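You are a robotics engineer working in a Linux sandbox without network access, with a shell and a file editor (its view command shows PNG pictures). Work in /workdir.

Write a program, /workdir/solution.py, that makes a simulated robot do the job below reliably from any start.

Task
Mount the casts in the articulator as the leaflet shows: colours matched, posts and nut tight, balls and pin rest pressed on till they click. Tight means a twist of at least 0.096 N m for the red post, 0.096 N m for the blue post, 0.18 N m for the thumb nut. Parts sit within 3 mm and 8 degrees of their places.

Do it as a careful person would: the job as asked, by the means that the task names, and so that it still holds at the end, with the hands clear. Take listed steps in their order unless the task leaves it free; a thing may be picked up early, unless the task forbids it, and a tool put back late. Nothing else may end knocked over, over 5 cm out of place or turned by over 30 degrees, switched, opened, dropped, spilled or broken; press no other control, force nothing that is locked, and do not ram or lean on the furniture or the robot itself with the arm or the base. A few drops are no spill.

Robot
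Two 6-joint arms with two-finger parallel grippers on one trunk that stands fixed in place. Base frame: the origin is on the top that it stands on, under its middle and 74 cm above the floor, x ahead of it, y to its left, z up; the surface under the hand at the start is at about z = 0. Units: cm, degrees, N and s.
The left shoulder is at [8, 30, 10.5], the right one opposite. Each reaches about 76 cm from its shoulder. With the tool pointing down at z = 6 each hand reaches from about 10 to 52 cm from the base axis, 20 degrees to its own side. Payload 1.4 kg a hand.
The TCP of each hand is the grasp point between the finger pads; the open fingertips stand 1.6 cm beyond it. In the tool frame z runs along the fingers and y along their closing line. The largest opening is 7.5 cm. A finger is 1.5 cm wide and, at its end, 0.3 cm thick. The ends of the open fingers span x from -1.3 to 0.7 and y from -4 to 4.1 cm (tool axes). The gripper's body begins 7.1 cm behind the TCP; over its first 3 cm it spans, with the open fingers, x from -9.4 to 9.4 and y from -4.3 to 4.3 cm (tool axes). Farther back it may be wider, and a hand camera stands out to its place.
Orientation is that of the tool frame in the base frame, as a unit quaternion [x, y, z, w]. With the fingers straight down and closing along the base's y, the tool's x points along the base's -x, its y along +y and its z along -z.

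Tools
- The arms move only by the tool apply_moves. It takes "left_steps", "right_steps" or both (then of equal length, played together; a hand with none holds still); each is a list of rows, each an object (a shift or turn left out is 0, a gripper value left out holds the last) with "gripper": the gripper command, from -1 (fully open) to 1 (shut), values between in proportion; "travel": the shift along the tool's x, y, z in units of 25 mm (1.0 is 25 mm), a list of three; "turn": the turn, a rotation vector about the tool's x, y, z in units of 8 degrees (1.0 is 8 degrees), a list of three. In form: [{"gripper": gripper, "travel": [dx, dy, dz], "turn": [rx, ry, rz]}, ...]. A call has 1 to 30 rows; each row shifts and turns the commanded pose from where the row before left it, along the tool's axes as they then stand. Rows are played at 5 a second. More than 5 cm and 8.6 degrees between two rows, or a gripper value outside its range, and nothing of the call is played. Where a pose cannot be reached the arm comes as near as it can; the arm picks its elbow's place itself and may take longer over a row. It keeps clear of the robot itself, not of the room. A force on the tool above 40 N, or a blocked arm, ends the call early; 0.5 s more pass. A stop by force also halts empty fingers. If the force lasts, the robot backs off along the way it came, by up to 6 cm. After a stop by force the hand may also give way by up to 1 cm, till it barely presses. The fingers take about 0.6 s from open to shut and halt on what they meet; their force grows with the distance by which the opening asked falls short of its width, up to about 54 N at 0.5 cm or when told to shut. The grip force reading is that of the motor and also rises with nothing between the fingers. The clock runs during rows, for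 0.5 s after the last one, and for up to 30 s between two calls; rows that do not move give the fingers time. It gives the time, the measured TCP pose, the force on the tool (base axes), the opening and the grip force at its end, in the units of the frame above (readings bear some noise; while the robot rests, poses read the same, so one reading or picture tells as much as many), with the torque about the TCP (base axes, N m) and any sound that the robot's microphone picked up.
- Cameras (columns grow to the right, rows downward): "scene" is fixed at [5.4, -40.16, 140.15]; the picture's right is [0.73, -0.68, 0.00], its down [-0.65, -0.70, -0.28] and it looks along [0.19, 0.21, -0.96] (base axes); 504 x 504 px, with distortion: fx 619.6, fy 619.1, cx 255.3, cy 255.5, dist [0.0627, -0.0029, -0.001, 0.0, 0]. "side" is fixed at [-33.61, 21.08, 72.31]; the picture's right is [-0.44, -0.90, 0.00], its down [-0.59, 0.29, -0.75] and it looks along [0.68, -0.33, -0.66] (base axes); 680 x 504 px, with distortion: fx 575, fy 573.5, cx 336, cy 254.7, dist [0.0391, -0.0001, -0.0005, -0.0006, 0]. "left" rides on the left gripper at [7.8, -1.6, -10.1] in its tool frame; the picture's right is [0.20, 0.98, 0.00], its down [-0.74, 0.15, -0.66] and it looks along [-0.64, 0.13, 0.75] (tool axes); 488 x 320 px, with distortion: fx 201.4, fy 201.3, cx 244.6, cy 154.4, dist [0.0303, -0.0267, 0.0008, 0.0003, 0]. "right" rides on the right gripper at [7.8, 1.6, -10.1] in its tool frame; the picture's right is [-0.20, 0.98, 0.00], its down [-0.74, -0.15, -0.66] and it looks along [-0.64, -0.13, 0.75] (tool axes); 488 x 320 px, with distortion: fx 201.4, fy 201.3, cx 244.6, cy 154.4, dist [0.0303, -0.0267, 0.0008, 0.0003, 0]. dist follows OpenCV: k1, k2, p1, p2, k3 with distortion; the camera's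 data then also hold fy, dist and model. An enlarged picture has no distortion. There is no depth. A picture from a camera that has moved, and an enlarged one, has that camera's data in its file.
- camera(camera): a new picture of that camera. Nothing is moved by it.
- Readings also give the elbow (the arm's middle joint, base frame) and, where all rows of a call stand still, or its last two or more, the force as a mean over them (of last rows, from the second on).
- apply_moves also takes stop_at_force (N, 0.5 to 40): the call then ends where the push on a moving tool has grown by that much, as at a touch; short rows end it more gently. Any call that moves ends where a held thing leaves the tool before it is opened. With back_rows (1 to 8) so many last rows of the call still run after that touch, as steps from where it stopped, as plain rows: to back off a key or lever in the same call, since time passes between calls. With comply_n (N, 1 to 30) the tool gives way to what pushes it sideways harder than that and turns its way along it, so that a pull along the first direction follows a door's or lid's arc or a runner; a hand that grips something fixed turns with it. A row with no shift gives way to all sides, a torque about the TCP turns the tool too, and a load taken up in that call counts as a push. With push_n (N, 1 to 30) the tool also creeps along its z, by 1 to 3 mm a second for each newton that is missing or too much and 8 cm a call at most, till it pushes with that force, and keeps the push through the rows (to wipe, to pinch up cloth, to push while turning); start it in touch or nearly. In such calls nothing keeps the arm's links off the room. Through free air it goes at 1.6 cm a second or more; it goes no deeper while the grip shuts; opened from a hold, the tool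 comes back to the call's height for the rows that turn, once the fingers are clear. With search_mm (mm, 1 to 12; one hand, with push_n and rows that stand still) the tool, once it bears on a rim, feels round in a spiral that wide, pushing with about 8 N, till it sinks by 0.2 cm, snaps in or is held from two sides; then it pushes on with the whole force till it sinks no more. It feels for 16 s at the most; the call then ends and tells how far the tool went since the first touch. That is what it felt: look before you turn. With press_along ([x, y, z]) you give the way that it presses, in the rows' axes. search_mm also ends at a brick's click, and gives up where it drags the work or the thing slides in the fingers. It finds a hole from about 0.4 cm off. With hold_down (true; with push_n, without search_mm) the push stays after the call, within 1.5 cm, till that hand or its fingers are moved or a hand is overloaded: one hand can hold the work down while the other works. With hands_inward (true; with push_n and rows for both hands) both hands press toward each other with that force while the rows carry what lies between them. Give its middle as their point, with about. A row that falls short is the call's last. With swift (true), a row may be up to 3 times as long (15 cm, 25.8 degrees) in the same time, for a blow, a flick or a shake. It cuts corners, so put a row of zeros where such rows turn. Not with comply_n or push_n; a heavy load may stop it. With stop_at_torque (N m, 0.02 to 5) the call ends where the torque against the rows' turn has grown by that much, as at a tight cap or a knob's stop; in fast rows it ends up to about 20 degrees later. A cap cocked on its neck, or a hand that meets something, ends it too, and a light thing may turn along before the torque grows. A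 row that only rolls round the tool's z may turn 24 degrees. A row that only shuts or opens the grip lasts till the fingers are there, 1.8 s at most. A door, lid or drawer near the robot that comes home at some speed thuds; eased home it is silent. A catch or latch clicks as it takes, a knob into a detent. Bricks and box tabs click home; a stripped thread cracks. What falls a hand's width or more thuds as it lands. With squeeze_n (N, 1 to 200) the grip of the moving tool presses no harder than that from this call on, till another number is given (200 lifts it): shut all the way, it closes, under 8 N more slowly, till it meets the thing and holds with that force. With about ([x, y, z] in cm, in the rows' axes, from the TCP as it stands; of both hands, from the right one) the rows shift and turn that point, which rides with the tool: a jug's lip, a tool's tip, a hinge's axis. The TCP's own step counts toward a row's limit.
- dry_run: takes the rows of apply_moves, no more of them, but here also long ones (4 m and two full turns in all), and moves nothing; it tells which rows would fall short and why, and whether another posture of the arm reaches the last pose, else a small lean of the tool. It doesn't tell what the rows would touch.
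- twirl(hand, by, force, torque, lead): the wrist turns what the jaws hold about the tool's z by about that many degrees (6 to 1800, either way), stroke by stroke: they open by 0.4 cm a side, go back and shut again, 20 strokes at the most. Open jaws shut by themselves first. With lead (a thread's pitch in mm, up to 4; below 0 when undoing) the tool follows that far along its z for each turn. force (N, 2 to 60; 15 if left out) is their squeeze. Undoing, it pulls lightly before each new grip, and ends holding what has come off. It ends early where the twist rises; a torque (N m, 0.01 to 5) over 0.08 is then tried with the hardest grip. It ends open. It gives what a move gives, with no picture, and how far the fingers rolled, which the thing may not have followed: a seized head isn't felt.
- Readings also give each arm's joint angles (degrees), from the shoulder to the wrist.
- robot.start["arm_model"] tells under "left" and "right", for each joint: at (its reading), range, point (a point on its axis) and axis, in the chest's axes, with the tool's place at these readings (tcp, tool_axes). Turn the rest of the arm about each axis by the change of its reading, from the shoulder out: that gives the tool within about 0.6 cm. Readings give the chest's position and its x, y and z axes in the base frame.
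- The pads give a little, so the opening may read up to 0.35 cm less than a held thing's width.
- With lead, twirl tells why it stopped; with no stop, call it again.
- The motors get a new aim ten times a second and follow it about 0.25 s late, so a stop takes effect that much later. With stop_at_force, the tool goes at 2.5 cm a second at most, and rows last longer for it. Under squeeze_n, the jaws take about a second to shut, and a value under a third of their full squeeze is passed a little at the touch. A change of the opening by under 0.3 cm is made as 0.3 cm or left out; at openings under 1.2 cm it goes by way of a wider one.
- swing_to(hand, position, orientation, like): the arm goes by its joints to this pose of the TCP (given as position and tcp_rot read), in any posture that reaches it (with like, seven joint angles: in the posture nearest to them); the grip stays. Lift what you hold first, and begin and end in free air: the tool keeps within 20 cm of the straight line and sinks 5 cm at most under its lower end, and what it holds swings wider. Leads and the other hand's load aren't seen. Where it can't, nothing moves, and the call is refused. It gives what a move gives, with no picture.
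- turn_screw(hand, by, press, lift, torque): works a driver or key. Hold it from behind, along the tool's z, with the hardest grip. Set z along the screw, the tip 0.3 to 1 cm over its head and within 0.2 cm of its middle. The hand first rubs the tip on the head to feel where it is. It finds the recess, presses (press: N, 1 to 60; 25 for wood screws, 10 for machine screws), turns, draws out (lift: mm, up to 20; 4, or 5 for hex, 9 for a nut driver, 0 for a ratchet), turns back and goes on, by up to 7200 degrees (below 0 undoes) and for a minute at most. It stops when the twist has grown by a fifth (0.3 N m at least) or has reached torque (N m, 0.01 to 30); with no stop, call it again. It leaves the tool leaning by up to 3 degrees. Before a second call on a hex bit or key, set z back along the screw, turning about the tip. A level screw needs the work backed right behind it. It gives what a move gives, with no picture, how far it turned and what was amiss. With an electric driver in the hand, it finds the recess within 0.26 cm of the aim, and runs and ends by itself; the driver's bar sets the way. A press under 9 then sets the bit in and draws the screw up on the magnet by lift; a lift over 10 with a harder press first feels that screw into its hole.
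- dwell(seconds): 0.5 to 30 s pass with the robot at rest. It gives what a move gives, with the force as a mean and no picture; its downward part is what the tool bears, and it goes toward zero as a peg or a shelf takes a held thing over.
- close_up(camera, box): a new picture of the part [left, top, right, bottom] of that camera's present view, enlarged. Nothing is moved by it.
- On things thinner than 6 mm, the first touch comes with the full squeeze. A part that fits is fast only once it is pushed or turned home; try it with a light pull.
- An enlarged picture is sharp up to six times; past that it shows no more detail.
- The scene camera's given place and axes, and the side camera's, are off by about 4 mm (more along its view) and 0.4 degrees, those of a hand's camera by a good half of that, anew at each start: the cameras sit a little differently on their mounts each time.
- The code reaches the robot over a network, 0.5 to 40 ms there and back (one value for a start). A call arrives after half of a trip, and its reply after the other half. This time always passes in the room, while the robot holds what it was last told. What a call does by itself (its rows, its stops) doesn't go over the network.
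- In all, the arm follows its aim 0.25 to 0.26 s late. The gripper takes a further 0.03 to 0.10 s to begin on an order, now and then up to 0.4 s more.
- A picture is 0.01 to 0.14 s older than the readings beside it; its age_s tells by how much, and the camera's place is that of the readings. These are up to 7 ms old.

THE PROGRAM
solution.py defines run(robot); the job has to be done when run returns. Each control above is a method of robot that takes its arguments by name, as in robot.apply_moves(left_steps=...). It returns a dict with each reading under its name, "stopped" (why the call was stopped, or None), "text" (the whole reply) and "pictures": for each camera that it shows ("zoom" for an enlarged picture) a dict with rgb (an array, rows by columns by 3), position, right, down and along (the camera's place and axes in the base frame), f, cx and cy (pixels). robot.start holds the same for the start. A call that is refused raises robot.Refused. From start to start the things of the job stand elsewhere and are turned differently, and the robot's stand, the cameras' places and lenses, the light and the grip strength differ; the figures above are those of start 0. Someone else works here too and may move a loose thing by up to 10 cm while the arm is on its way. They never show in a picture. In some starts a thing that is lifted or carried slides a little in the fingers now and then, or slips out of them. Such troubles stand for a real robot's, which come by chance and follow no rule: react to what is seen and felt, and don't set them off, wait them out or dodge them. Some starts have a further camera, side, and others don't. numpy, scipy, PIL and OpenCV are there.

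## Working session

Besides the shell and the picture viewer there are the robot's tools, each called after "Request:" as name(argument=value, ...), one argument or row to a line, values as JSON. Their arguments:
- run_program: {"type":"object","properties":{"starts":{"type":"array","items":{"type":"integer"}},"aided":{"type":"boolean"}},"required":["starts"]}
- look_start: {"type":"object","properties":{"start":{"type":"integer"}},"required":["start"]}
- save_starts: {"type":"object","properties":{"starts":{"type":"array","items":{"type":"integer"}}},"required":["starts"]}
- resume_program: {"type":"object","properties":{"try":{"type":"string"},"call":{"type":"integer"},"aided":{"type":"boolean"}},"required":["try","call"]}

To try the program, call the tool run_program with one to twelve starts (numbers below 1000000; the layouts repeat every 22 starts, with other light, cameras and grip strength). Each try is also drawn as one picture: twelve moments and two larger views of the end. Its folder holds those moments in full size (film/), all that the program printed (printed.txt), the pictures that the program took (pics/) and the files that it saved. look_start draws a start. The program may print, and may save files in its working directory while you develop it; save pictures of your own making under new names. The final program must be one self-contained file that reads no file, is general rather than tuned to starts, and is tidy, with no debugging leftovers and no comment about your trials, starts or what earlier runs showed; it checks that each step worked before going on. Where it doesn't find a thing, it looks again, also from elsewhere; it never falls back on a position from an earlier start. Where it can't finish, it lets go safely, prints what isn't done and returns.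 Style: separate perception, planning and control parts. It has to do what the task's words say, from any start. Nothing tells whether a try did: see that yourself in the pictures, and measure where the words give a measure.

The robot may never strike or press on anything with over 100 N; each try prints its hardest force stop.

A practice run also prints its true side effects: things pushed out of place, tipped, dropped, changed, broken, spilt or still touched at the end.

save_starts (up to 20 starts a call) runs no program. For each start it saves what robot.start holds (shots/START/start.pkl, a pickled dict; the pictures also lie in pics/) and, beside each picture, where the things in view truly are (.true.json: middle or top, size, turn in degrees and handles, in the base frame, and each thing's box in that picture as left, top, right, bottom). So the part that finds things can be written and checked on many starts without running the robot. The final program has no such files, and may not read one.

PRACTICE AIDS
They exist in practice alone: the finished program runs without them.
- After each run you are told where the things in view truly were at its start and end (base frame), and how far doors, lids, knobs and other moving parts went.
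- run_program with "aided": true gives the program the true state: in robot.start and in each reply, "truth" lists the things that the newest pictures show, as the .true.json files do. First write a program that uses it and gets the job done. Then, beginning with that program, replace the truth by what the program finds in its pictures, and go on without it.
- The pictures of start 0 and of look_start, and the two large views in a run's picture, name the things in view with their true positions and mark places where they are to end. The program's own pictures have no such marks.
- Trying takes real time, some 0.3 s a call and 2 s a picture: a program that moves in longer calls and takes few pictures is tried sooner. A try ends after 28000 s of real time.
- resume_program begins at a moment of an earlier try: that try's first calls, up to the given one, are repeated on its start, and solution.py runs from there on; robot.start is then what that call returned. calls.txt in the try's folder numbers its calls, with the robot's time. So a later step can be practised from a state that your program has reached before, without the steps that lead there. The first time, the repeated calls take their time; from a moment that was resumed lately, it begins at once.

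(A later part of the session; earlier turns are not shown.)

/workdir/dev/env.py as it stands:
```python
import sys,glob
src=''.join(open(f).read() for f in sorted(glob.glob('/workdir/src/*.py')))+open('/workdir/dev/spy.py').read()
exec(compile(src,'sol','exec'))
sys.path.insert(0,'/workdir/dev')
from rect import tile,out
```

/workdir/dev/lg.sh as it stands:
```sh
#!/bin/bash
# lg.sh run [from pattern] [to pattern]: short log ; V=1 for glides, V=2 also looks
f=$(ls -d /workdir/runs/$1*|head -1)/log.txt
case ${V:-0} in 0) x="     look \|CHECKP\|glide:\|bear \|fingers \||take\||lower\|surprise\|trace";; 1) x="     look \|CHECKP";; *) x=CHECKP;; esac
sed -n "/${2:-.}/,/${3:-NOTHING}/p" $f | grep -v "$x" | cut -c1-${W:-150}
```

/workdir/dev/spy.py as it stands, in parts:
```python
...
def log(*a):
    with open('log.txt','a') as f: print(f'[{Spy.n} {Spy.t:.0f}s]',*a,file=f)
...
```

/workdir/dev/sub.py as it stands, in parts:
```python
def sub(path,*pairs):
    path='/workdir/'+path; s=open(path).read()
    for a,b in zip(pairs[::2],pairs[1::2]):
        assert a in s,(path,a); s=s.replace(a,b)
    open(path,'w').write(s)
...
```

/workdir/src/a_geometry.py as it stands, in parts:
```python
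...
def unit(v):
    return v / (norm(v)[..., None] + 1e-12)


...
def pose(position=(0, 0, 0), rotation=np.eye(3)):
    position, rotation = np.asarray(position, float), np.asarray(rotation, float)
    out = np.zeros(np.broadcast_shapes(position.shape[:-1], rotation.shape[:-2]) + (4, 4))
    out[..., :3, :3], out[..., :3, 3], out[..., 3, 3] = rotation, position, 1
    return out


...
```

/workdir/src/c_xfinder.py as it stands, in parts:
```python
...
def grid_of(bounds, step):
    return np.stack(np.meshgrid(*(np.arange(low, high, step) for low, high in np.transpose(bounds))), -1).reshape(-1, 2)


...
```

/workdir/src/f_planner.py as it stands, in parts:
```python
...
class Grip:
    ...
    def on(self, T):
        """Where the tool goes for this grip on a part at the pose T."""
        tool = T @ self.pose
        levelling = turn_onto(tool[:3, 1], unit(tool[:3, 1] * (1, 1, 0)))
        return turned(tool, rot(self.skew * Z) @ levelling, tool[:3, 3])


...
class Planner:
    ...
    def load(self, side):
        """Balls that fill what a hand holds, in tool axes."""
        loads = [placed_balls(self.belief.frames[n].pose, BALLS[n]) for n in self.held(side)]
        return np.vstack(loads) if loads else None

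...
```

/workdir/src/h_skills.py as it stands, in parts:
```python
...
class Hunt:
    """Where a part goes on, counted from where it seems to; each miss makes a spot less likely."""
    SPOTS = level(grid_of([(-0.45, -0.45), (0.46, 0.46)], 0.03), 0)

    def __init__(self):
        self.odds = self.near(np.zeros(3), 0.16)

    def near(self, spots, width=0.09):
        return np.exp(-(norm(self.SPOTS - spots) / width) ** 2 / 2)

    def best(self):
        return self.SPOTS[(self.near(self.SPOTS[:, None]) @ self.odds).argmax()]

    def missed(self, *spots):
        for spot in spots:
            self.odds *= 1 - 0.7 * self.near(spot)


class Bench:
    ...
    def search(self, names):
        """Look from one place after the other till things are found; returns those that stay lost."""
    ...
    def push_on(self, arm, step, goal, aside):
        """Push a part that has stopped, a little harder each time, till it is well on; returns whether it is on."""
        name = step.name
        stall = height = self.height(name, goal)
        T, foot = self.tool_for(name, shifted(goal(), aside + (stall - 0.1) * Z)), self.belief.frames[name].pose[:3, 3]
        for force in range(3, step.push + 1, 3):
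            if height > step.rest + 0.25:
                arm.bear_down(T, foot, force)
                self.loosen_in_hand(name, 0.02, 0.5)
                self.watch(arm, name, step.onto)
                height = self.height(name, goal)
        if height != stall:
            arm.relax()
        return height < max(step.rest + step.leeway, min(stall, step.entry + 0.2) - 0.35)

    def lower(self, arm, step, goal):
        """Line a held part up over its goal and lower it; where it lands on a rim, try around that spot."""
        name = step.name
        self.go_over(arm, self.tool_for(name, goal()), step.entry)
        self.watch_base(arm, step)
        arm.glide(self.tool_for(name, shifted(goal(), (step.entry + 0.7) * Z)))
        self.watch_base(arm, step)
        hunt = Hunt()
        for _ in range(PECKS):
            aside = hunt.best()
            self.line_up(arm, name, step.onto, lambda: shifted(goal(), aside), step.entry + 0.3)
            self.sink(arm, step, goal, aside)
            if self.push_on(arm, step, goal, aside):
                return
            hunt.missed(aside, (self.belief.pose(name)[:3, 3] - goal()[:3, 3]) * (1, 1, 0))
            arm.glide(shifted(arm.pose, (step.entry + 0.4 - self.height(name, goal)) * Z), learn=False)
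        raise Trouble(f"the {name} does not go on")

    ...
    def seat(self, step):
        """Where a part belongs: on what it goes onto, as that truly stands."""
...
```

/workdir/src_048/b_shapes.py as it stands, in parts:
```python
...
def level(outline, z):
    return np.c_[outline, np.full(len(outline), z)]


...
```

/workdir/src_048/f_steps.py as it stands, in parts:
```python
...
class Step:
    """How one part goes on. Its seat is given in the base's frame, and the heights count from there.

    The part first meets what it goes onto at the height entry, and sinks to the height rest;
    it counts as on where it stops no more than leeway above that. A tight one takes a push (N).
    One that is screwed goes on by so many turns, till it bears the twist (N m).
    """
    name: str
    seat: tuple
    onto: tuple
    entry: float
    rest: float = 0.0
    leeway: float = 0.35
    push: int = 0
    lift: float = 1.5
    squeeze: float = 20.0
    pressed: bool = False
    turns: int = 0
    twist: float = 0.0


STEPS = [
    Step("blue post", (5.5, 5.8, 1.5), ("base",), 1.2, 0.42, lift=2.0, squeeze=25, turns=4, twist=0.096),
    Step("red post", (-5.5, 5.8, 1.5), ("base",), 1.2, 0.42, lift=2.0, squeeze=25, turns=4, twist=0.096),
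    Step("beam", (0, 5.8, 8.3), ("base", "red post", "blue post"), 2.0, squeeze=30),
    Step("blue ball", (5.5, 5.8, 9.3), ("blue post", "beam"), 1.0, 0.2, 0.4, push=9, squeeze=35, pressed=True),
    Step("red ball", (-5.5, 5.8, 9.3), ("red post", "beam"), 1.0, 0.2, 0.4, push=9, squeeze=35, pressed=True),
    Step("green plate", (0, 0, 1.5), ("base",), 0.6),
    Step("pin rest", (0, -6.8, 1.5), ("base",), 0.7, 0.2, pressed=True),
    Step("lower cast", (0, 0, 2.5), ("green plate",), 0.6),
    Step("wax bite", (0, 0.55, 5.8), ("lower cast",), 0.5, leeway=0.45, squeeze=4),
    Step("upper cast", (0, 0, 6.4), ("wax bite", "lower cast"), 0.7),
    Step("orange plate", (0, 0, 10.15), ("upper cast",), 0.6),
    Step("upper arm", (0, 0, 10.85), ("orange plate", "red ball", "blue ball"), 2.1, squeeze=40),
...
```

```bash
cd /workdir && V=2 W=150 dev/lg.sh 048_start189 "do lower cast" "DONE lower cast" | grep -v "swing\|look \|surprise" | cut -c1-150 | head -60; V=2 W=150 dev/lg.sh 048_start205 "do pin rest" "DONE pin rest" | grep -v "swing\|look \|surprise" | cut -c1-150 | head -40
```

```text
[575 695s] do lower cast
[576 695s]    plan leg(left grip(tilt 0) [32. 45.  0.] c3.4 relay) -14.999999999999998
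[576 695s] ||take left lower cast grip(tilt 0)
[588 709s]   truth lower cast [8.2, 11.2, 1.9] yaw 87.0 tilt 0 [0.0, 3.7] belief [ 8.23 11.64  1.88] yaw 87.5 tilt 0.0
[589 710s]    fingers 6.69 18.2 {'squeeze_n': 20.0}
[591 711s]    in hand [ 0.04 -0.04  0.11 -0.36  0.32 -0.59]
[591 711s] |||set_down left lower cast .
[598 722s]    glide: miss [-0.03  0.08  0.07] F [0.1 0.2 2.2] (0.0, 0)
[599 722s]    glide: miss [0.01 0.1  0.42] F [0.9 1.5 4.7] (0.0, 0)
[599 722s]   truth lower cast [32.0, 44.5, 1.9] yaw -135.0 tilt 0 [0.0, 3.7] belief [32.   45.1   1.86] yaw -134.9 tilt 0.1
[600 724s]    fingers 7.49 0.0 {}
[602 725s]   truth lower cast [32.0, 44.5, 1.9] yaw -135.0 tilt 0 [0.0, 3.7] belief [32.01 45.13  1.88] yaw -134.9 tilt 0.0
[602 725s]    plan leg(left grip(tilt -40) [38.49 18.11  2.5 ] c6.7 last) -14.999999999999998
[602 725s] ||take left lower cast grip(tilt -40)
[612 734s]   truth lower cast [32.0, 44.5, 1.9] yaw -135.0 tilt 0 [0.0, 3.7] belief [31.94 45.04  1.88] yaw -135.3 tilt 0.0
[613 736s]    fingers 6.69 17.6 {'squeeze_n': 20.0}
[615 737s]    in hand [-0.01 -0.03  0.01 -0.05  0.04 -0.08]
[615 737s] |||lower left lower cast .
[639 760s]    = lower cast: true xy [-0.05  0.05] z [3.3, 7.0] yaw 0 tilt 0 | belief [-0.09 -0.08  0.85] yaw 0.3 tilt 0.2
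[640 761s]    glide: miss [-0.02 -0.03  0.18] F [-5.7  0.5 -1.2] (2.7, 3)
[641 761s]    sank to 0.43 False [-0. -0.  0.] 2.6 4
[642 762s]    glide: miss [ 0.11 -0.02 -0.08] F [ 1.1 -0.9 -4.1] (3.1, 4)
[645 763s]    = lower cast: true xy [0.04 0.26] z [3.3, 7.1] yaw -1 tilt 2 | belief [-0.04  0.13  0.95] yaw -0.5 tilt 0.5
[646 766s]    glide: miss [ 0.06 -0.    0.3 ] F [-0.4 -2.1 -0.3] (2.8, 4)
[647 766s]    sank to 0.53 False [0.09 0.06 0.  ] 2.8 4
[648 767s]    glide: miss [-0.13  0.   -0.25] F [ 1.5 -0.1 -2. ] (2.9, 4)
[656 775s]    = lower cast: true xy [-0.15  0.05] z [3.2, 7.1] yaw 0 tilt 1 | belief [-0.17 -0.1   0.89] yaw 0.1 tilt 0.1
[657 776s]    glide: miss [ 0.08 -0.08  0.4 ] F [-0.7  0.4  1.9] (2.9, 1)
[658 776s]    sank to 0.52 False [-0.09  0.15  0.  ] 2.9 1
[659 778s]    glide: miss [-0.18  0.09 -0.16] F [ 0.4 -0.8 -4.2] (3.1, 2)
[668 785s]    = lower cast: true xy [0.14 0.27] z [3.3, 7.1] yaw 0 tilt 1 | belief [0.07 0.09 0.9 ] yaw -0.2 tilt 0.3
[669 787s]    glide: miss [-0.01 -0.04  0.43] F [-1.7  2.7  3.8] (2.9, 1)
[670 787s]    sank to 0.59 False [ 0.03 -0.18  0.  ] 2.9 1
[671 788s]    glide: miss [-0.11  0.05 -0.09] F [ 0.   1.  -3.8] (3.1, 2)
[676 790s]    = lower cast: true xy [0.03 0.36] z [3.2, 7.0] yaw 0 tilt 1 | belief [-0.04  0.19  0.83] yaw -0.1 tilt 0.4
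[677 794s]    glide: miss [ 0.35 -0.17  0.54] F [-1.3  0.5  3.5] (3.1, 0)
[678 794s]    sank to 0.68 False [0.21 0.03 0.  ] 3.1 0
[679 795s]    glide: miss [-0.01  0.   -0.08] F [ 0.4  0.1 -3.9] (3.2, 1)
[683 797s]    = lower cast: true xy [ 0.06 -0.04] z [3.2, 7.0] yaw 0 tilt 1 | belief [ 0.03 -0.16  0.81] yaw 0.0 tilt 0.1
[684 800s]    glide: miss [0.04 0.02 0.33] F [-0.3  1.2  1.6] (2.8, 1)
[685 800s]    sank to 0.45 False [-0.21 -0.06  0.  ] 2.8 1
[686 802s]    glide: miss [-0.08  0.07  0.12] F [ 0.4 -1.9 -5.7] (3.4, 2)
[689 802s]    = lower cast: true xy [-0.16  0.15] z [3.3, 7.1] yaw 0 tilt 1 | belief [-0.21  0.03  0.91] yaw -0.3 tilt 0.2
[690 806s]    glide: miss [ 0.41 -0.11  0.58] F [ 2.5 -3.8  1.9] (3.1, 0)
[691 806s]    sank to 0.67 False [0.06 0.21 0.  ] 3.1 1
[692 807s]    glide: miss [-0.08  0.07 -0.03] F [ 0.4 -0.4 -4.9] (3.3, 1)
[697 809s]    = lower cast: true xy [0.13 0.37] z [3.3, 7.1] yaw -1 tilt 1 | belief [0.05 0.21 0.9 ] yaw -0.1 tilt 0.1
[698 813s]    glide: miss [ 0.31 -0.04  0.52] F [-1.6  1.4  1.9] (3.1, 1)
[699 813s]    sank to 0.68 False [ 0.21 -0.12  0.  ] 3.1 1
[700 814s]    glide: miss [-0.06  0.02 -0.12] F [ 0.9  0.6 -4.9] (3.1, 1)
[704 815s]    = lower cast: true xy [-0.05  0.05] z [3.3, 7.1] yaw -1 tilt 1 | belief [-0.13 -0.16  0.89] yaw 0.1 tilt 0.0
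[705 819s]    glide: miss [ 0.09 -0.12  0.33] F [-0.8 -0.2  2.5] (2.8, 2)
[706 819s]    sank to 0.49 False [-0.18  0.18  0.  ] 2.8 2
[707 820s]    glide: miss [-0.03  0.06 -0.19] F [ 0.8 -0.8 -5.7] (3.0, 2)
[713 825s]    = lower cast: true xy [0.25 0.07] z [3.1, 7.0] yaw -1 tilt 1 | belief [ 0.24 -0.08  0.78] yaw -0.1 tilt 0.2
[714 826s]    glide: miss [ 0.24 -0.17  0.54] F [0.5 1.4 0.6] (3.1, 0)
[715 826s]    sank to 0.68 False [-0.12 -0.24  0.  ] 3.1 0
[716 827s]    glide: miss [-0.11  0.06 -0.02] F [-0.3 -0.5 -3. ] (3.3, 0)
[716 827s] ||||TROUBLE in lower : the lower cast does not go on @ ['lower']
[716 827s] |recover lower cast the lower cast does not go on
[444 630s] do pin rest
[445 630s]    plan leg(left grip(tilt 30) [ 34.99 -15.78   1.5 ] c4.7 last) -14.999999999999998
[447 635s] ||take left pin rest grip(tilt 30)
[458 644s]   truth pin rest [19.7, 26.6, 0.6] yaw 57.0 tilt 0 [0.0, 1.2] belief [19.83 26.61  0.56] yaw 15.3 tilt 0.0
[459 646s]    fingers 2.97 16.3 {'squeeze_n': 20.0}
[461 647s]    in hand [-0.04  0.05 -0.02 -0.35 -0.12 -0.66]
[461 647s] |||lower left pin rest .
[470 655s]    = pin rest: true xy [ 0.15 -0.02] z [2.5, 3.8] yaw -13 tilt 1 | belief [ 0.05 -0.01  1.05] yaw -54.0 tilt 0.3
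[471 657s]    glide: miss [-0.08 -0.03  0.37] F [10.8 -7.9  0.6] (1.9, 2)
[472 657s]    sank to 0.57 False [-0. -0.  0.] 1.9 2
[473 658s]    glide: miss [-0.05  0.04  0.11] F [10.  -7.8  0.9] (2.5, 1)
[478 660s]    = pin rest: true xy [0.14 0.12] z [2.3, 3.6] yaw -13 tilt 2 | belief [0.07 0.05 0.89] yaw -54.2 tilt 0.1
[479 662s]    glide: miss [-0.02 -0.05  0.38] F [0.5 0.  1.7] (2.0, 1)
[480 662s]    sank to 0.60 False [0.09 0.06 0.  ] 2.0 1
[481 663s]    glide: miss [-0.11  0.19 -0.21] F [-5.3  5.8 -1.9] (2.3, 1)
[487 666s]    = pin rest: true xy [0.06 0.18] z [2.4, 3.7] yaw -13 tilt 1 | belief [0.01 0.13 0.99] yaw -54.3 tilt 0.2
[488 667s]    glide: miss [ 0.04 -0.24  0.56] F [-6.7  6.7 -0.2] (2.2, 2)
[489 667s]    sank to 0.79 False [-0.12  0.12  0.  ] 2.2 2
[490 668s]    glide: miss [-0.01 -0.    0.06] F [-2.3  3.1 -1.3] (2.5, 1)
[498 672s]    = pin rest: true xy [ 0.17 -0.16] z [2.5, 3.8] yaw -12 tilt 1 | belief [ 0.07 -0.17  1.06] yaw -54.0 tilt 0.2
[499 674s]    glide: miss [ 0.07 -0.12  0.5 ] F [-1.4  1.9  1.6] (2.2, 2)
[500 674s]    sank to 0.73 False [ 0.18 -0.09  0.  ] 2.2 2
[501 675s]    glide: miss [ 0.2  -0.22  0.48] F [ 8.9 -7.2  1.2] (2.9, 2)
[510 680s]    = pin rest: true xy [0.2 0.2] z [2.3, 3.6] yaw -13 tilt 1 | belief [0.16 0.13 0.93] yaw -54.3 tilt 0.3
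[511 681s]    glide: miss [ 0.07 -0.09  0.1 ] F [-5.2  3.6  0.2] (1.7, 1)
[513 682s]    glide: miss [-0.07 -0.07  0.3 ] F [-3.2  3.2 -0.7] (1.6, 1)
[514 682s]    sank to 0.19 True [0.03 0.21 0.  ] 1.6 1
[514 682s]    = pin rest: true xy [0.07 0.04] z [1.6, 2.9] yaw -13 tilt 1 | belief [-0.01  0.01  0.19] yaw -54.3 tilt 0.2
[515 683s]    fingers 4.26 0.0 {}
[517 684s]    astray 0.05 0.10 0.6
[517 684s] ||press pin rest
[530 698s]    bear 0 [-0.06 -0.14  0.19] [-0.6  0.   0.2]
[531 699s]    bear 4 [ 0.   -0.14  0.01] [-1.6  0.8  2.9]
[532 700s]    bear 8 [ 0.03 -0.15 -0.04] [ 0.3 -0.6  7.5]
[533 700s]    bear 12 [ 0.04 -0.18 -0.12] [-1.2  0.4 10. ]
[534 701s]    bear 16 [ 0.03 -0.22 -0.18] [ 0.6 -0.5 13.6]
[535 702s]     > apply_moves {'heard': 'snap'}
[535 702s]    bear 20 [ 0.03 -0.25 -0.34] [-3.1 -1.2 15.9]
[536 704s]    = pin rest: true xy [0.07 0.04] z [1.5, 2.7] yaw -13 tilt 0 | belief [0.03 0.01 0.2 ] yaw -54.0 tilt 0.1
[536 704s] DONE pin rest cpu 110 04:16
```

```bash
cd /workdir/dev && cat > t87.py <<'EOF'
from env import *
import re
out={}
for run in sorted(sum((glob.glob(f'/workdir/runs/{r}_start*') for r in sys.argv[1:]),[])):
    if not os.path.exists(run+'/log.txt'): continue
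    name=None
    for l in open(run+'/log.txt'):
        m=re.search(r'\|lower (\w+) (.*) \.',l)
        if m: name=m[2]; s=[s for s in STEPS if s.name==name][0]
        m=re.search(r'sank to (\S+) (True|False) \[.*\] (\S+) (\S+)',l)
        if m: out.setdefault(name,[]).append((m[2]=='True',float(m[1]),float(m[3])-s.seat[2],int(m[4]),run[-3:]))
for s in STEPS:
    A=out.get(s.name,[]); T=np.array([a[1:3] for a in A if a[0]])
    print(s.name,'entry',s.entry,'rest',s.rest,'| ok',len(T),'belief %.2f..%.2f true %.1f..%.1f'%(T[:,0].min(),T[:,0].max(),T[:,1].min(),T[:,1].max()))
    print('    ',' '.join('%.2f/%.1f/%d'%a[1:4] for a in A if not a[0]))
EOF
python3 t87.py 047 048; sed -n 1,207p ../src/g_arm.py
```

```text
blue post entry 1.2 rest 0.42 | ok 21 belief 0.32..0.52 true 0.4..0.5
     1.22/1.2/0 1.17/1.2/0
red post entry 1.2 rest 0.42 | ok 21 belief 0.36..0.48 true 0.4..0.4
     
beam entry 2.0 rest 0.0 | ok 21 belief -0.01..0.11 true 0.0..0.0
     1.84/1.8/1 1.91/1.8/1 1.82/1.8/1 1.84/1.8/1 1.81/1.7/1
blue ball entry 1.0 rest 0.2 | ok 21 belief 0.05..0.52 true 0.1..0.5
     1.13/1.0/1 1.01/0.8/0 0.99/0.8/1
red ball entry 1.0 rest 0.2 | ok 21 belief -0.04..0.55 true 0.0..0.6
     
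green plate entry 0.6 rest 0.0 | ok 21 belief -0.08..0.10 true 0.0..0.1
     0.37/0.4/0 0.43/0.4/0 0.42/0.4/0
pin rest entry 0.7 rest 0.2 | ok 21 belief 0.05..0.54 true 0.1..0.6
     0.56/0.5/0 0.56/0.5/0 0.64/0.6/1 0.57/0.4/2 0.60/0.5/1 0.79/0.7/2 0.73/0.7/2 0.77/0.7/1 0.73/0.6/2 0.70/0.5/4 0.71/0.5/5 0.73/0.5/5 0.74/0.5/6 0.79/0.3/10 0.85/0.3/11 0.70/0.1/13 0.75/0.0/16 0.55/0.5/0 0.65/0.6/1 0.56/0.5/1 0.68/0.6/1 0.76/0.7/1 0.62/0.5/2 0.61/0.6/1 0.78/0.7/1 0.58/0.5/1 0.79/0.7/1 0.80/0.7/1
lower cast entry 0.6 rest 0.0 | ok 21 belief -0.04..0.14 true 0.0..0.1
     0.38/0.4/0 0.69/0.4/2 0.73/0.6/0 0.73/0.5/1 0.73/0.6/1 0.57/0.4/0 0.46/0.4/0 0.43/0.1/4 0.53/0.3/4 0.52/0.4/1 0.59/0.4/1 0.68/0.6/0 0.45/0.3/1 0.67/0.6/1 0.68/0.6/1 0.49/0.3/2 0.68/0.6/0 0.49/0.4/0 0.50/0.4/0 0.49/0.3/2
wax bite entry 0.5 rest 0.0 | ok 21 belief -0.00..0.37 true -0.2..0.1
     0.47/0.0/3 0.64/-0.1/7 0.48/-0.1/4
upper cast entry 0.7 rest 0.0 | ok 21 belief -0.00..0.33 true 0.0..0.3
     
orange plate entry 0.6 rest 0.0 | ok 21 belief -0.05..0.09 true -0.1..0.0
     0.44/0.4/0
upper arm entry 2.1 rest 0.0 | ok 21 belief -0.02..0.18 true -0.2..0.1
     
incisal pin entry 9.6 rest 0.0 | ok 19 belief -0.03..0.08 true 0.0..0.0
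     9.56/9.5/3 9.73/9.7/2 9.53/9.5/3 9.62/9.5/3 9.59/9.5/3 9.53/9.4/3 9.58/9.5/3 9.54/9.5/3 9.66/9.6/3 9.66/9.6/2 9.63/9.6/2
thumb nut entry 1.15 rest 0.57 | ok 19 belief 0.54..0.70 true 0.5..0.6
     0.99/0.9/1 1.17/1.0/2 1.17/1.0/2 1.03/0.9/2 0.95/0.9/0


# ======================================================================================
# Control: moving one arm
# ======================================================================================

FRICTION = np.array([0.15, 0.33, 0.33, 0.33, 0.22, 0.18]) * DEG
STIFFNESS = np.array([80, 80, 80, 10, 10, 10]) * 100.0


class Trouble(Exception):
    """A step that did not work out."""


class Halted(Trouble):
    """The robot kept an arm from coming nearer to its own body."""


class Touched(Trouble):
    """An arm met something on its way."""


class Unseen(Trouble):
    """A thing is not where it was believed to be."""

    def __init__(self, name):
        super().__init__(f"the {name} is not where it was")
        self.name = name


def rows_between(A, B, shift=4.8, turn=8.4 * DEG):
    """Rows of apply_moves that take the commanded pose from A to B."""
    distance, angle = gap(A, B)
    way = between(A, B, np.linspace(0, 1, int(max(distance / shift, angle / turn)) + 2))
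    return [{"travel": (s[:3] / 2.5).tolist(), "turn": (s[3:] / (8 * DEG)).tolist()}
            for s in step_of(inverse(way[:-1]) @ way[1:])]


class Arm:
    """Moves one hand to true poses, in spite of the errors of its readings and of friction."""

    def __init__(self, robot, side, belief, eyes, guard):
        self.robot, self.side, self.belief, self.eyes, self.guard = robot, side, belief, eyes, guard
        self.hand = belief.hands[side]
        self.chain, self.reading = self.hand.chain, robot.start
        self.aim, self.droop = reading_pose(robot.start, side), np.zeros(6)
        self.aim_known = self.leaning = self.clicked = False

    @property
    def pose(self):
        return self.hand.pose

    @property
    def opening(self):
        return self.reading[f"{self.side}_grip_width"]

    @property
    def force(self):
        return np.array(self.reading.get(f"{self.side}_mean force", self.reading[f"{self.side}_contact_force"]))

    @property
    def twist(self):
        """The torque about the upright that works against a clockwise turn, with the joints' friction in it."""
        return self.reading[f"{self.side}_wrist_torque"][2]

    def call(self, control, **arguments):
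        try:
            self.reading = getattr(self.robot, control)(**arguments)
        except self.robot.Refused as refusal:
            self.lose_aim()
            raise Trouble(f"the robot refused a move: {refusal}") from refusal
        for side in SIDES:
            self.belief.follow(side, self.reading)
            self.eyes.openings[side] = self.reading[f"{side}_grip_width"]
        self.clicked |= bool(re.search("snap|click", self.reading.get("heard") or ""))
        if self.reading["stopped"] or "out of reach" in self.reading["text"]:
            self.lose_aim()
        if "left the tool" in (self.reading["stopped"] or ""):
            raise Trouble(f"a part slipped out of the {self.side} hand")
        leant, self.leaning = self.leaning, " leant on " in self.reading["text"]
        if self.leaning and not leant:
            raise Touched(f"the {self.side} arm touched something")
        short = re.search(r"short by ([\d.]+) cm and ([\d.]+) deg", self.reading["text"])
        if short and "would meet" in self.reading["text"]:
            self.guard.note_halt(self.hand.joints, self.opening)
            raise Halted(f"the {self.side} arm came too near to the robot")
        if short and (float(short[1]) > 1 or float(short[2]) > 4):
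            raise Trouble(f"the {self.side} arm fell {short[0]}rees")
        return self.reading

    def lose_aim(self):
        """After a stop or a control that moves by itself, the commanded pose is only roughly known."""
        self.aim, self.aim_known = self.chain.forward(self.hand.joints + self.droop), False

    def regain_aim(self):
        """Each relative move takes the commanded pose a little astray; where it has gone far, set it anew."""
        if not self.aim_known or np.abs(self.droop).max() > 0.5 * DEG:
            self.swing(self.hand.joints)

    def swing(self, joints):
        """Command a posture that is very near outright."""
        self.aim, self.droop = self.chain.forward(self.chain.within(joints)), np.zeros(6)
        with contextlib.suppress(Trouble):
            self.call("swing_to", hand=self.side, position=self.aim[:3, 3].tolist(),
                      orientation=Rotation.from_matrix(self.aim[:3, :3]).as_quat().tolist(),
                      like=self.reading[f"{self.side}_joint angles"])
            self.aim_known = not self.reading["stopped"]

    def command(self, postures, gripper=None):
        """Command these postures one after the other."""
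        aims = [self.aim, *self.chain.forward(self.chain.within(np.array(postures)))]
        rows = [(row, b) for a, b in zip(aims, aims[1:]) for row in rows_between(a, b)]
        for first in range(0, len(rows), 30):
            steps = [row if gripper is None else dict(row, gripper=gripper) for row, _ in rows[first:first + 30]]
            self.aim = aims[-1]
            if self.call("apply_moves", **{f"{self.side}_steps": steps})["stopped"]:
                raise Touched(f"the {self.side} arm was {self.reading['stopped']}")

    def _postures(self, way):
        """The postures for true poses that lead on from here in small steps."""
        postures, slack = self.hand.joints_for(way)
        if slack.min() < -5 * DEG or np.abs(np.diff(postures, axis=0, prepend=[self.hand.joints])).max() > 25 * DEG:
            raise Trouble(f"the {self.side} arm does not reach there")
        return postures

    def _lead(self, goal):
        """The readings at which the joints are truly at goal, and how far the command must lead them."""
        way = goal - self.hand.joints - self.hand.play
        goal = goal - np.clip(self.hand.play - 5 * way, -self.hand.PLAY, self.hand.PLAY)
        return goal, self.droop + np.clip(2.3 * (goal - self.hand.joints), -FRICTION, FRICTION)

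    def travel(self, route, opening=None):
        """Follow a route of postures through free air."""
        self.regain_aim()
        way = np.vstack([route[:1]] + [joint_way(a, b, 0.5)[1:] for a, b in zip(route, route[1:])])
        poses = self.chain.forward(way)
        steps = step_of(inverse(poses[:-1]) @ poses[1:])
        effort = np.r_[0, np.cumsum(np.maximum(norm(steps[:, :3]) / 4.2, norm(steps[:, 3:]) / (7.6 * DEG)) + 1e-6)]
        paces = np.convolve(np.ones(int(effort[-1]) + 1), (0.3, 0.4, 0.3))
        marks = np.cumsum(paces) * effort[-1] / paces.sum()
        postures = np.array([np.interp(marks, effort, column) for column in way.T]).T
        lead = self.droop + np.clip(np.diff(postures, axis=0, prepend=way[:1]), -FRICTION, FRICTION)
        try:
            self.command(postures + lead, None if opening is None else gripper_value(opening))
        except Touched:
            self.back_out(way)
            raise
        if (np.abs(self.hand.joints - way[-1]) > FRICTION + 0.3 * DEG).any():
            self.swing(way[-1])

    def back_out(self, way):
        """Go back a little along a way on which the arm has met something, and shun that posture from now on."""
        met = self.hand.joints
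        here = norm((way - met) * JOINT_WEIGHTS).argmin()
        self.command(way[max(here - 15, 0):here + 1:3][::-1] + self.droop)
        if norm((self.hand.joints - met) * JOINT_WEIGHTS) > 4:
            self.guard.touches.append(met)

    def glide(self, T, pace=1.0, learn=True):
        """Move straight to the true pose T, by pace cm a row at most."""
        distance, angle = gap(self.pose, T)
        count = int(max(distance / pace, angle / (4 * DEG))) + 1
        way = self._postures(between(self.pose, T, np.arange(1, count + 1) / count))
        goal, lead = self._lead(way[-1])
        self.command(way + (goal - way[-1]) + lead)
        if learn:
            self.droop += 0.45 * np.clip(goal - self.hand.joints, -0.6 * DEG, 0.6 * DEG)
            self.droop = self.droop.clip(-1.5 * DEG, 1.5 * DEG)

    def relax(self):
        """Stop pushing."""
        self.glide(self.pose, learn=False)

    def _give(self, joints, at, force):
        """How far the command must lie beyond postures for a point of the tool to push down with a force."""
        return -force * self.chain.rates(joints + self.hand.joint_errors(joints), at)[..., 2, :] / STIFFNESS

    def trace(self, way, push=0.0):
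        """Follow true poses that lie a row apart, pushing down with a force."""
        postures = self._postures(way)
        lead = self.droop + np.clip(2 * np.diff(postures, axis=0), -FRICTION, FRICTION)
        self.command(postures[1:] + lead + self._give(postures[1:], (0, 0, 0), push))

    def bear_down(self, T, at, force):
        """Aim at the true pose T, and so far beyond it that a point of the tool pushes down with that force."""
        joints = self.hand.joints_for(T)[0]
        self.command([joints + self.droop + self._give(joints, at, force)] * 2)

    def settle(self, T, at=(0, 0, 0), within=(0.06, 0.15), tries=5, pace=1.0):
        """Glide till a point of the tool is where T puts it, within a level and an upright tolerance."""
        droop = self.droop.copy()
        for attempt in range(tries):
            miss = point(T, at) - point(self.pose, at)
            if norm(miss[:2]) < within[0] and abs(miss[2]) < within[1] and gap(self.pose, T)[1] < 0.8 * DEG:
                return
            if attempt > 1 and norm(miss) > 0.7:
                self.droop = droop
                self.guard.touches.append(self.hand.joints)
                raise Touched(f"something holds the {self.side} hand back")
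            self.glide(T, pace)

    def fingers(self, opening, **options):
        return self.call("apply_moves", **{f"{self.side}_steps": [{"gripper": gripper_value(opening)}]}, **options)


def gripper_value(opening):
    return float(np.clip(1 - 2 * opening / FULL_OPENING, -1, 1))
```

```bash
cd /workdir/dev && python3 - <<'EOF'
import pickle
R=pickle.load(open('/tmp/R.pkl','rb'))
for r in sorted(R):
    if r[2]>.88: print('%12s tilt %3.0f level %.2f along %5.2f across %5.2f pecks %d'%r[:6],'BAD' if r[6] else '',r[7])
EOF
```

```text
   blue ball tilt -70 level 0.97 along  0.07 across  0.05 pecks 9  040_start25
   blue ball tilt -70 level 0.98 along -0.11 across -0.05 pecks 16 BAD 040_start20
   blue ball tilt -70 level 0.98 along -0.10 across  0.02 pecks 1  048_start204
   blue ball tilt -70 level 0.98 along -0.17 across  0.01 pecks 1  040_start20
   blue ball tilt -70 level 0.99 along  0.30 across -0.06 pecks 6  045_start177
   blue ball tilt -70 level 0.99 along -0.06 across  0.06 pecks 1  045_start190
   blue ball tilt -70 level 0.99 along  0.02 across -0.01 pecks 1  047_start185
   blue ball tilt -70 level 0.99 along -0.20 across  0.07 pecks 3  048_start212
   blue ball tilt -70 level 0.99 along -0.07 across  0.07 pecks 1  045_start181
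   blue ball tilt -70 level 1.00 along  0.08 across -0.02 pecks 1  040_start18
   blue ball tilt -60 level 0.99 along -0.05 across -0.08 pecks 2  040_start17
 green plate tilt -40 level 0.93 along  0.00 across -0.06 pecks 1  047_start188
 green plate tilt -40 level 0.94 along  0.03 across  0.03 pecks 2  048_start189
 green plate tilt -40 level 0.94 along -0.06 across -0.04 pecks 1  047_start189
 green plate tilt -40 level 0.94 along -0.06 across -0.01 pecks 1  048_start204
  lower cast tilt -40 level 0.89 along  0.07 across -0.08 pecks 1  048_start205
  lower cast tilt -40 level 0.89 along  0.05 across  0.04 pecks 2  047_start188
  lower cast tilt -40 level 0.90 along  0.05 across -0.05 pecks 2  047_start189
  lower cast tilt -40 level 0.90 along  0.13 across -0.02 pecks 2  040_start17
  lower cast tilt -40 level 0.90 along  0.20 across  0.01 pecks 3  048_start215
  lower cast tilt -40 level 0.90 along  0.14 across -0.05 pecks 2  048_start212
  lower cast tilt -40 level 0.90 along  0.07 across -0.01 pecks 10 BAD 048_start189
  lower cast tilt -40 level 0.91 along  0.00 across -0.00 pecks 1  040_start13
  lower cast tilt -40 level 0.91 along  0.10 across  0.02 pecks 1  048_start189
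  lower cast tilt -40 level 0.92 along  0.05 across  0.02 pecks 1  048_start204
  lower cast tilt -40 level 0.92 along  0.04 across  0.03 pecks 1  045_start190
    pin rest tilt -50 level 0.98 along  0.02 across -0.02 pecks 1  047_start179
    pin rest tilt -50 level 0.98 along  0.22 across -0.04 pecks 10 BAD 048_start219
    pin rest tilt -50 level 0.98 along  0.47 across -0.04 pecks 10 BAD 048_start213
    pin rest tilt -50 level 0.99 along -0.03 across -0.01 pecks 2  040_start25
    pin rest tilt -40 level 0.93 along  0.11 across  0.01 pecks 1  047_start184
    pin rest tilt -40 level 0.95 along  0.04 across -0.07 pecks 2  048_start184
    pin rest tilt -40 level 0.95 along -0.15 across  0.03 pecks 1  040_start21
    pin rest tilt -40 level 0.95 along -0.13 across -0.02 pecks 1  048_start212
    red ball tilt -70 level 0.97 along -0.09 across  0.08 pecks 1  040_start13
    red ball tilt -70 level 0.97 along  0.11 across  0.01 pecks 16 BAD 045_start181
    red ball tilt -70 level 0.98 along  0.28 across -0.12 pecks 16 BAD 045_start181
    red ball tilt -70 level 0.98 along  0.02 across -0.05 pecks 2  045_start181
    red ball tilt -70 level 0.98 along -0.05 across  0.00 pecks 1  045_start177
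    red ball tilt -70 level 0.98 along  0.02 across -0.05 pecks 2  040_start27
    red ball tilt -70 level 0.98 along  0.00 across -0.01 pecks 1  040_start20
    red ball tilt -70 level 0.98 along -0.11 across -0.02 pecks 1  048_start204
    red ball tilt -70 level 0.98 along -0.04 across  0.00 pecks 1  047_start196
    red ball tilt -70 level 0.99 along  0.09 across -0.06 pecks 1  048_start212
    red ball tilt -70 level 1.00 along -0.09 across -0.07 pecks 1  047_start180
    red ball tilt -60 level 1.00 along  0.09 across  0.04 pecks 1  048_start213
    red ball tilt -60 level 1.00 along  0.01 across -0.01 pecks 1  047_start186
    red ball tilt -55 level 0.99 along -0.09 across -0.03 pecks 1  040_start18
   thumb nut tilt -40 level 0.93 along  0.08 across  0.03 pecks 2  048_start213
   thumb nut tilt -40 level 0.94 along  0.07 across  0.05 pecks 1  040_start0
   thumb nut tilt -40 level 0.95 along  0.16 across  0.00 pecks 1  047_start176
   upper arm tilt -40 level 0.91 along  0.03 across  0.08 pecks 1  048_start204
   upper arm tilt -40 level 0.95 along -0.10 across -0.07 pecks 1  040_start21
   upper arm tilt -40 level 0.96 along -0.08 across  0.02 pecks 1  048_start219
   upper arm tilt -30 level 0.88 along -0.03 across -0.04 pecks 1  047_start186
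   upper arm tilt -30 level 0.88 along -0.05 across  0.04 pecks 1  048_start184
   upper arm tilt -30 level 0.89 along  0.10 across  0.11 pecks 1  047_start184
    wax bite tilt -50 level 0.98 along -0.02 across -0.05 pecks 1  047_start189
    wax bite tilt -50 level 0.98 along  0.13 across  0.07 pecks 16 BAD 040_start13
    wax bite tilt -50 level 0.98 along  0.07 across -0.02 pecks 1  048_start189
    wax bite tilt -40 level 0.93 along  0.16 across -0.10 pecks 1  048_start205
```

```bash
cd /workdir && python3 - <<'EOF'
import sys; sys.path.insert(0,'dev')
from sub import *
sub('src/h_skills.py','''    """Where a part goes on, counted from where it seems to; each miss makes a spot less likely."""
    SPOTS = level(grid_of([(-0.45, -0.45), (0.46, 0.46)], 0.03), 0)

    def __init__(self):
        self.odds = self.near(np.zeros(3), 0.16)
''','''    """Where a part goes on, counted from where it seems to; each miss makes a spot less likely.

    A camera is least sure of the distance, so the doubt is widest along its line of sight.
    """
    SPOTS = level(grid_of([(-0.6, -0.6), (0.61, 0.61)], 0.03), 0)

    def __init__(self, sight):
        sight = unit(sight) * (1, 1, 0)
        along, across = self.SPOTS @ unit(sight), self.SPOTS @ np.cross(Z, unit(sight))
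        self.odds = np.exp(-(((along + 0.025) / (0.13 + 0.14 * sight @ sight)) ** 2 + (across / 0.12) ** 2) / 2)
''',
'''        hunt = Hunt()
''','''        hunt = Hunt((self.belief.pose(name) - self.belief.pose(f"{arm.side} camera"))[:3, 3])
''',
'''        """Push a part that has stopped, a little harder each time, till it is well on; returns whether it is on."""''',
'''        """Push a part that has stopped on a bevel, a little harder each time; returns whether it is on."""''',
'''            if height > step.rest + 0.25:
                arm.bear_down''','''            if step.rest + 0.25 < height < step.bevel:
                arm.bear_down''')
sub('src/f_steps.py','''leeway above that. A tight one takes a push (N).''','''leeway above that. One that stops below the height
    bevel takes a push (N).''','''    push: int = 0
''','''    bevel: float = 0.0
    push: int = 6
''','''1.0, 0.2, 0.4, push=9,''','''1.0, 0.2, 0.4, bevel=1.5, push=9,''',
'''Step("green plate", (0, 0, 1.5), ("base",), 0.6)''','''Step("green plate", (0, 0, 1.5), ("base",), 0.6, bevel=0.56)''',
'''0.7, 0.2, pressed=True)''','''0.7, 0.2, bevel=0.66, pressed=True)''',
'''("green plate",), 0.6)''','''("green plate",), 0.6, bevel=0.56)''',
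'''("upper cast",), 0.6)''','''("upper cast",), 0.6, bevel=0.56)''')
EOF
sed -n 6,16p src/f_steps.py; grep -n "def unit" -A3 src/a_geometry.py
python3 build.py spy tr trf && cd dev && python3 - <<'EOF'
from env import *
for s in ((1,0,0.),(.6,0,-.8),(.1,0,-1)):
    h=Hunt(np.array(s)); o=[]
    for k in range(10): b=h.best(); o.append(tuple(b[:2].round(2).tolist())); h.missed(b,b)
    print(o)
EOF
```

```text
@dataclass
class Step:
    """How one part goes on. Its seat is given in the base's frame, and the heights count from there.

    The part first meets what it goes onto at the height entry, and sinks to the height rest;
    it counts as on where it stops no more than leeway above that. One that stops below the height
    bevel takes a push (N).
    One that is screwed goes on by so many turns, till it bears the twist (N m).
    """
    name: str
    seat: tuple
32:def unit(v):
33-    return v / (norm(v)[..., None] + 1e-12)
34-
35-
3422 lines
[(-0.03, 0.0), (0.18, 0.0), (-0.24, 0.0), (-0.03, -0.12), (0.33, 0.0), (-0.39, 0.0), (-0.03, 0.15), (0.18, -0.15), (-0.24, -0.15), (0.18, 0.15)]
[(-0.03, 0.0), (0.12, 0.0), (-0.18, 0.0), (-0.03, -0.15), (-0.03, 0.15), (0.24, 0.0), (-0.3, 0.0), (0.15, -0.15), (0.15, 0.15), (-0.21, -0.15)]
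[(-0.03, 0.0), (0.06, 0.0), (-0.15, 0.0), (0.0, -0.15), (0.0, 0.15), (0.18, 0.0), (-0.21, -0.09), (-0.18, 0.15), (0.12, -0.18), (0.12, 0.18)]
```

```bash
cd /workdir && cp -r src src_049 && python3 dev/lint.py | tail -8
```

```text
attr? close_up 887
attr? close_up 891
attr? equations 1231
attr? Refused 2361
attr? Counter 2548
attr? vertices 1231
long lines 45 of 3228
```

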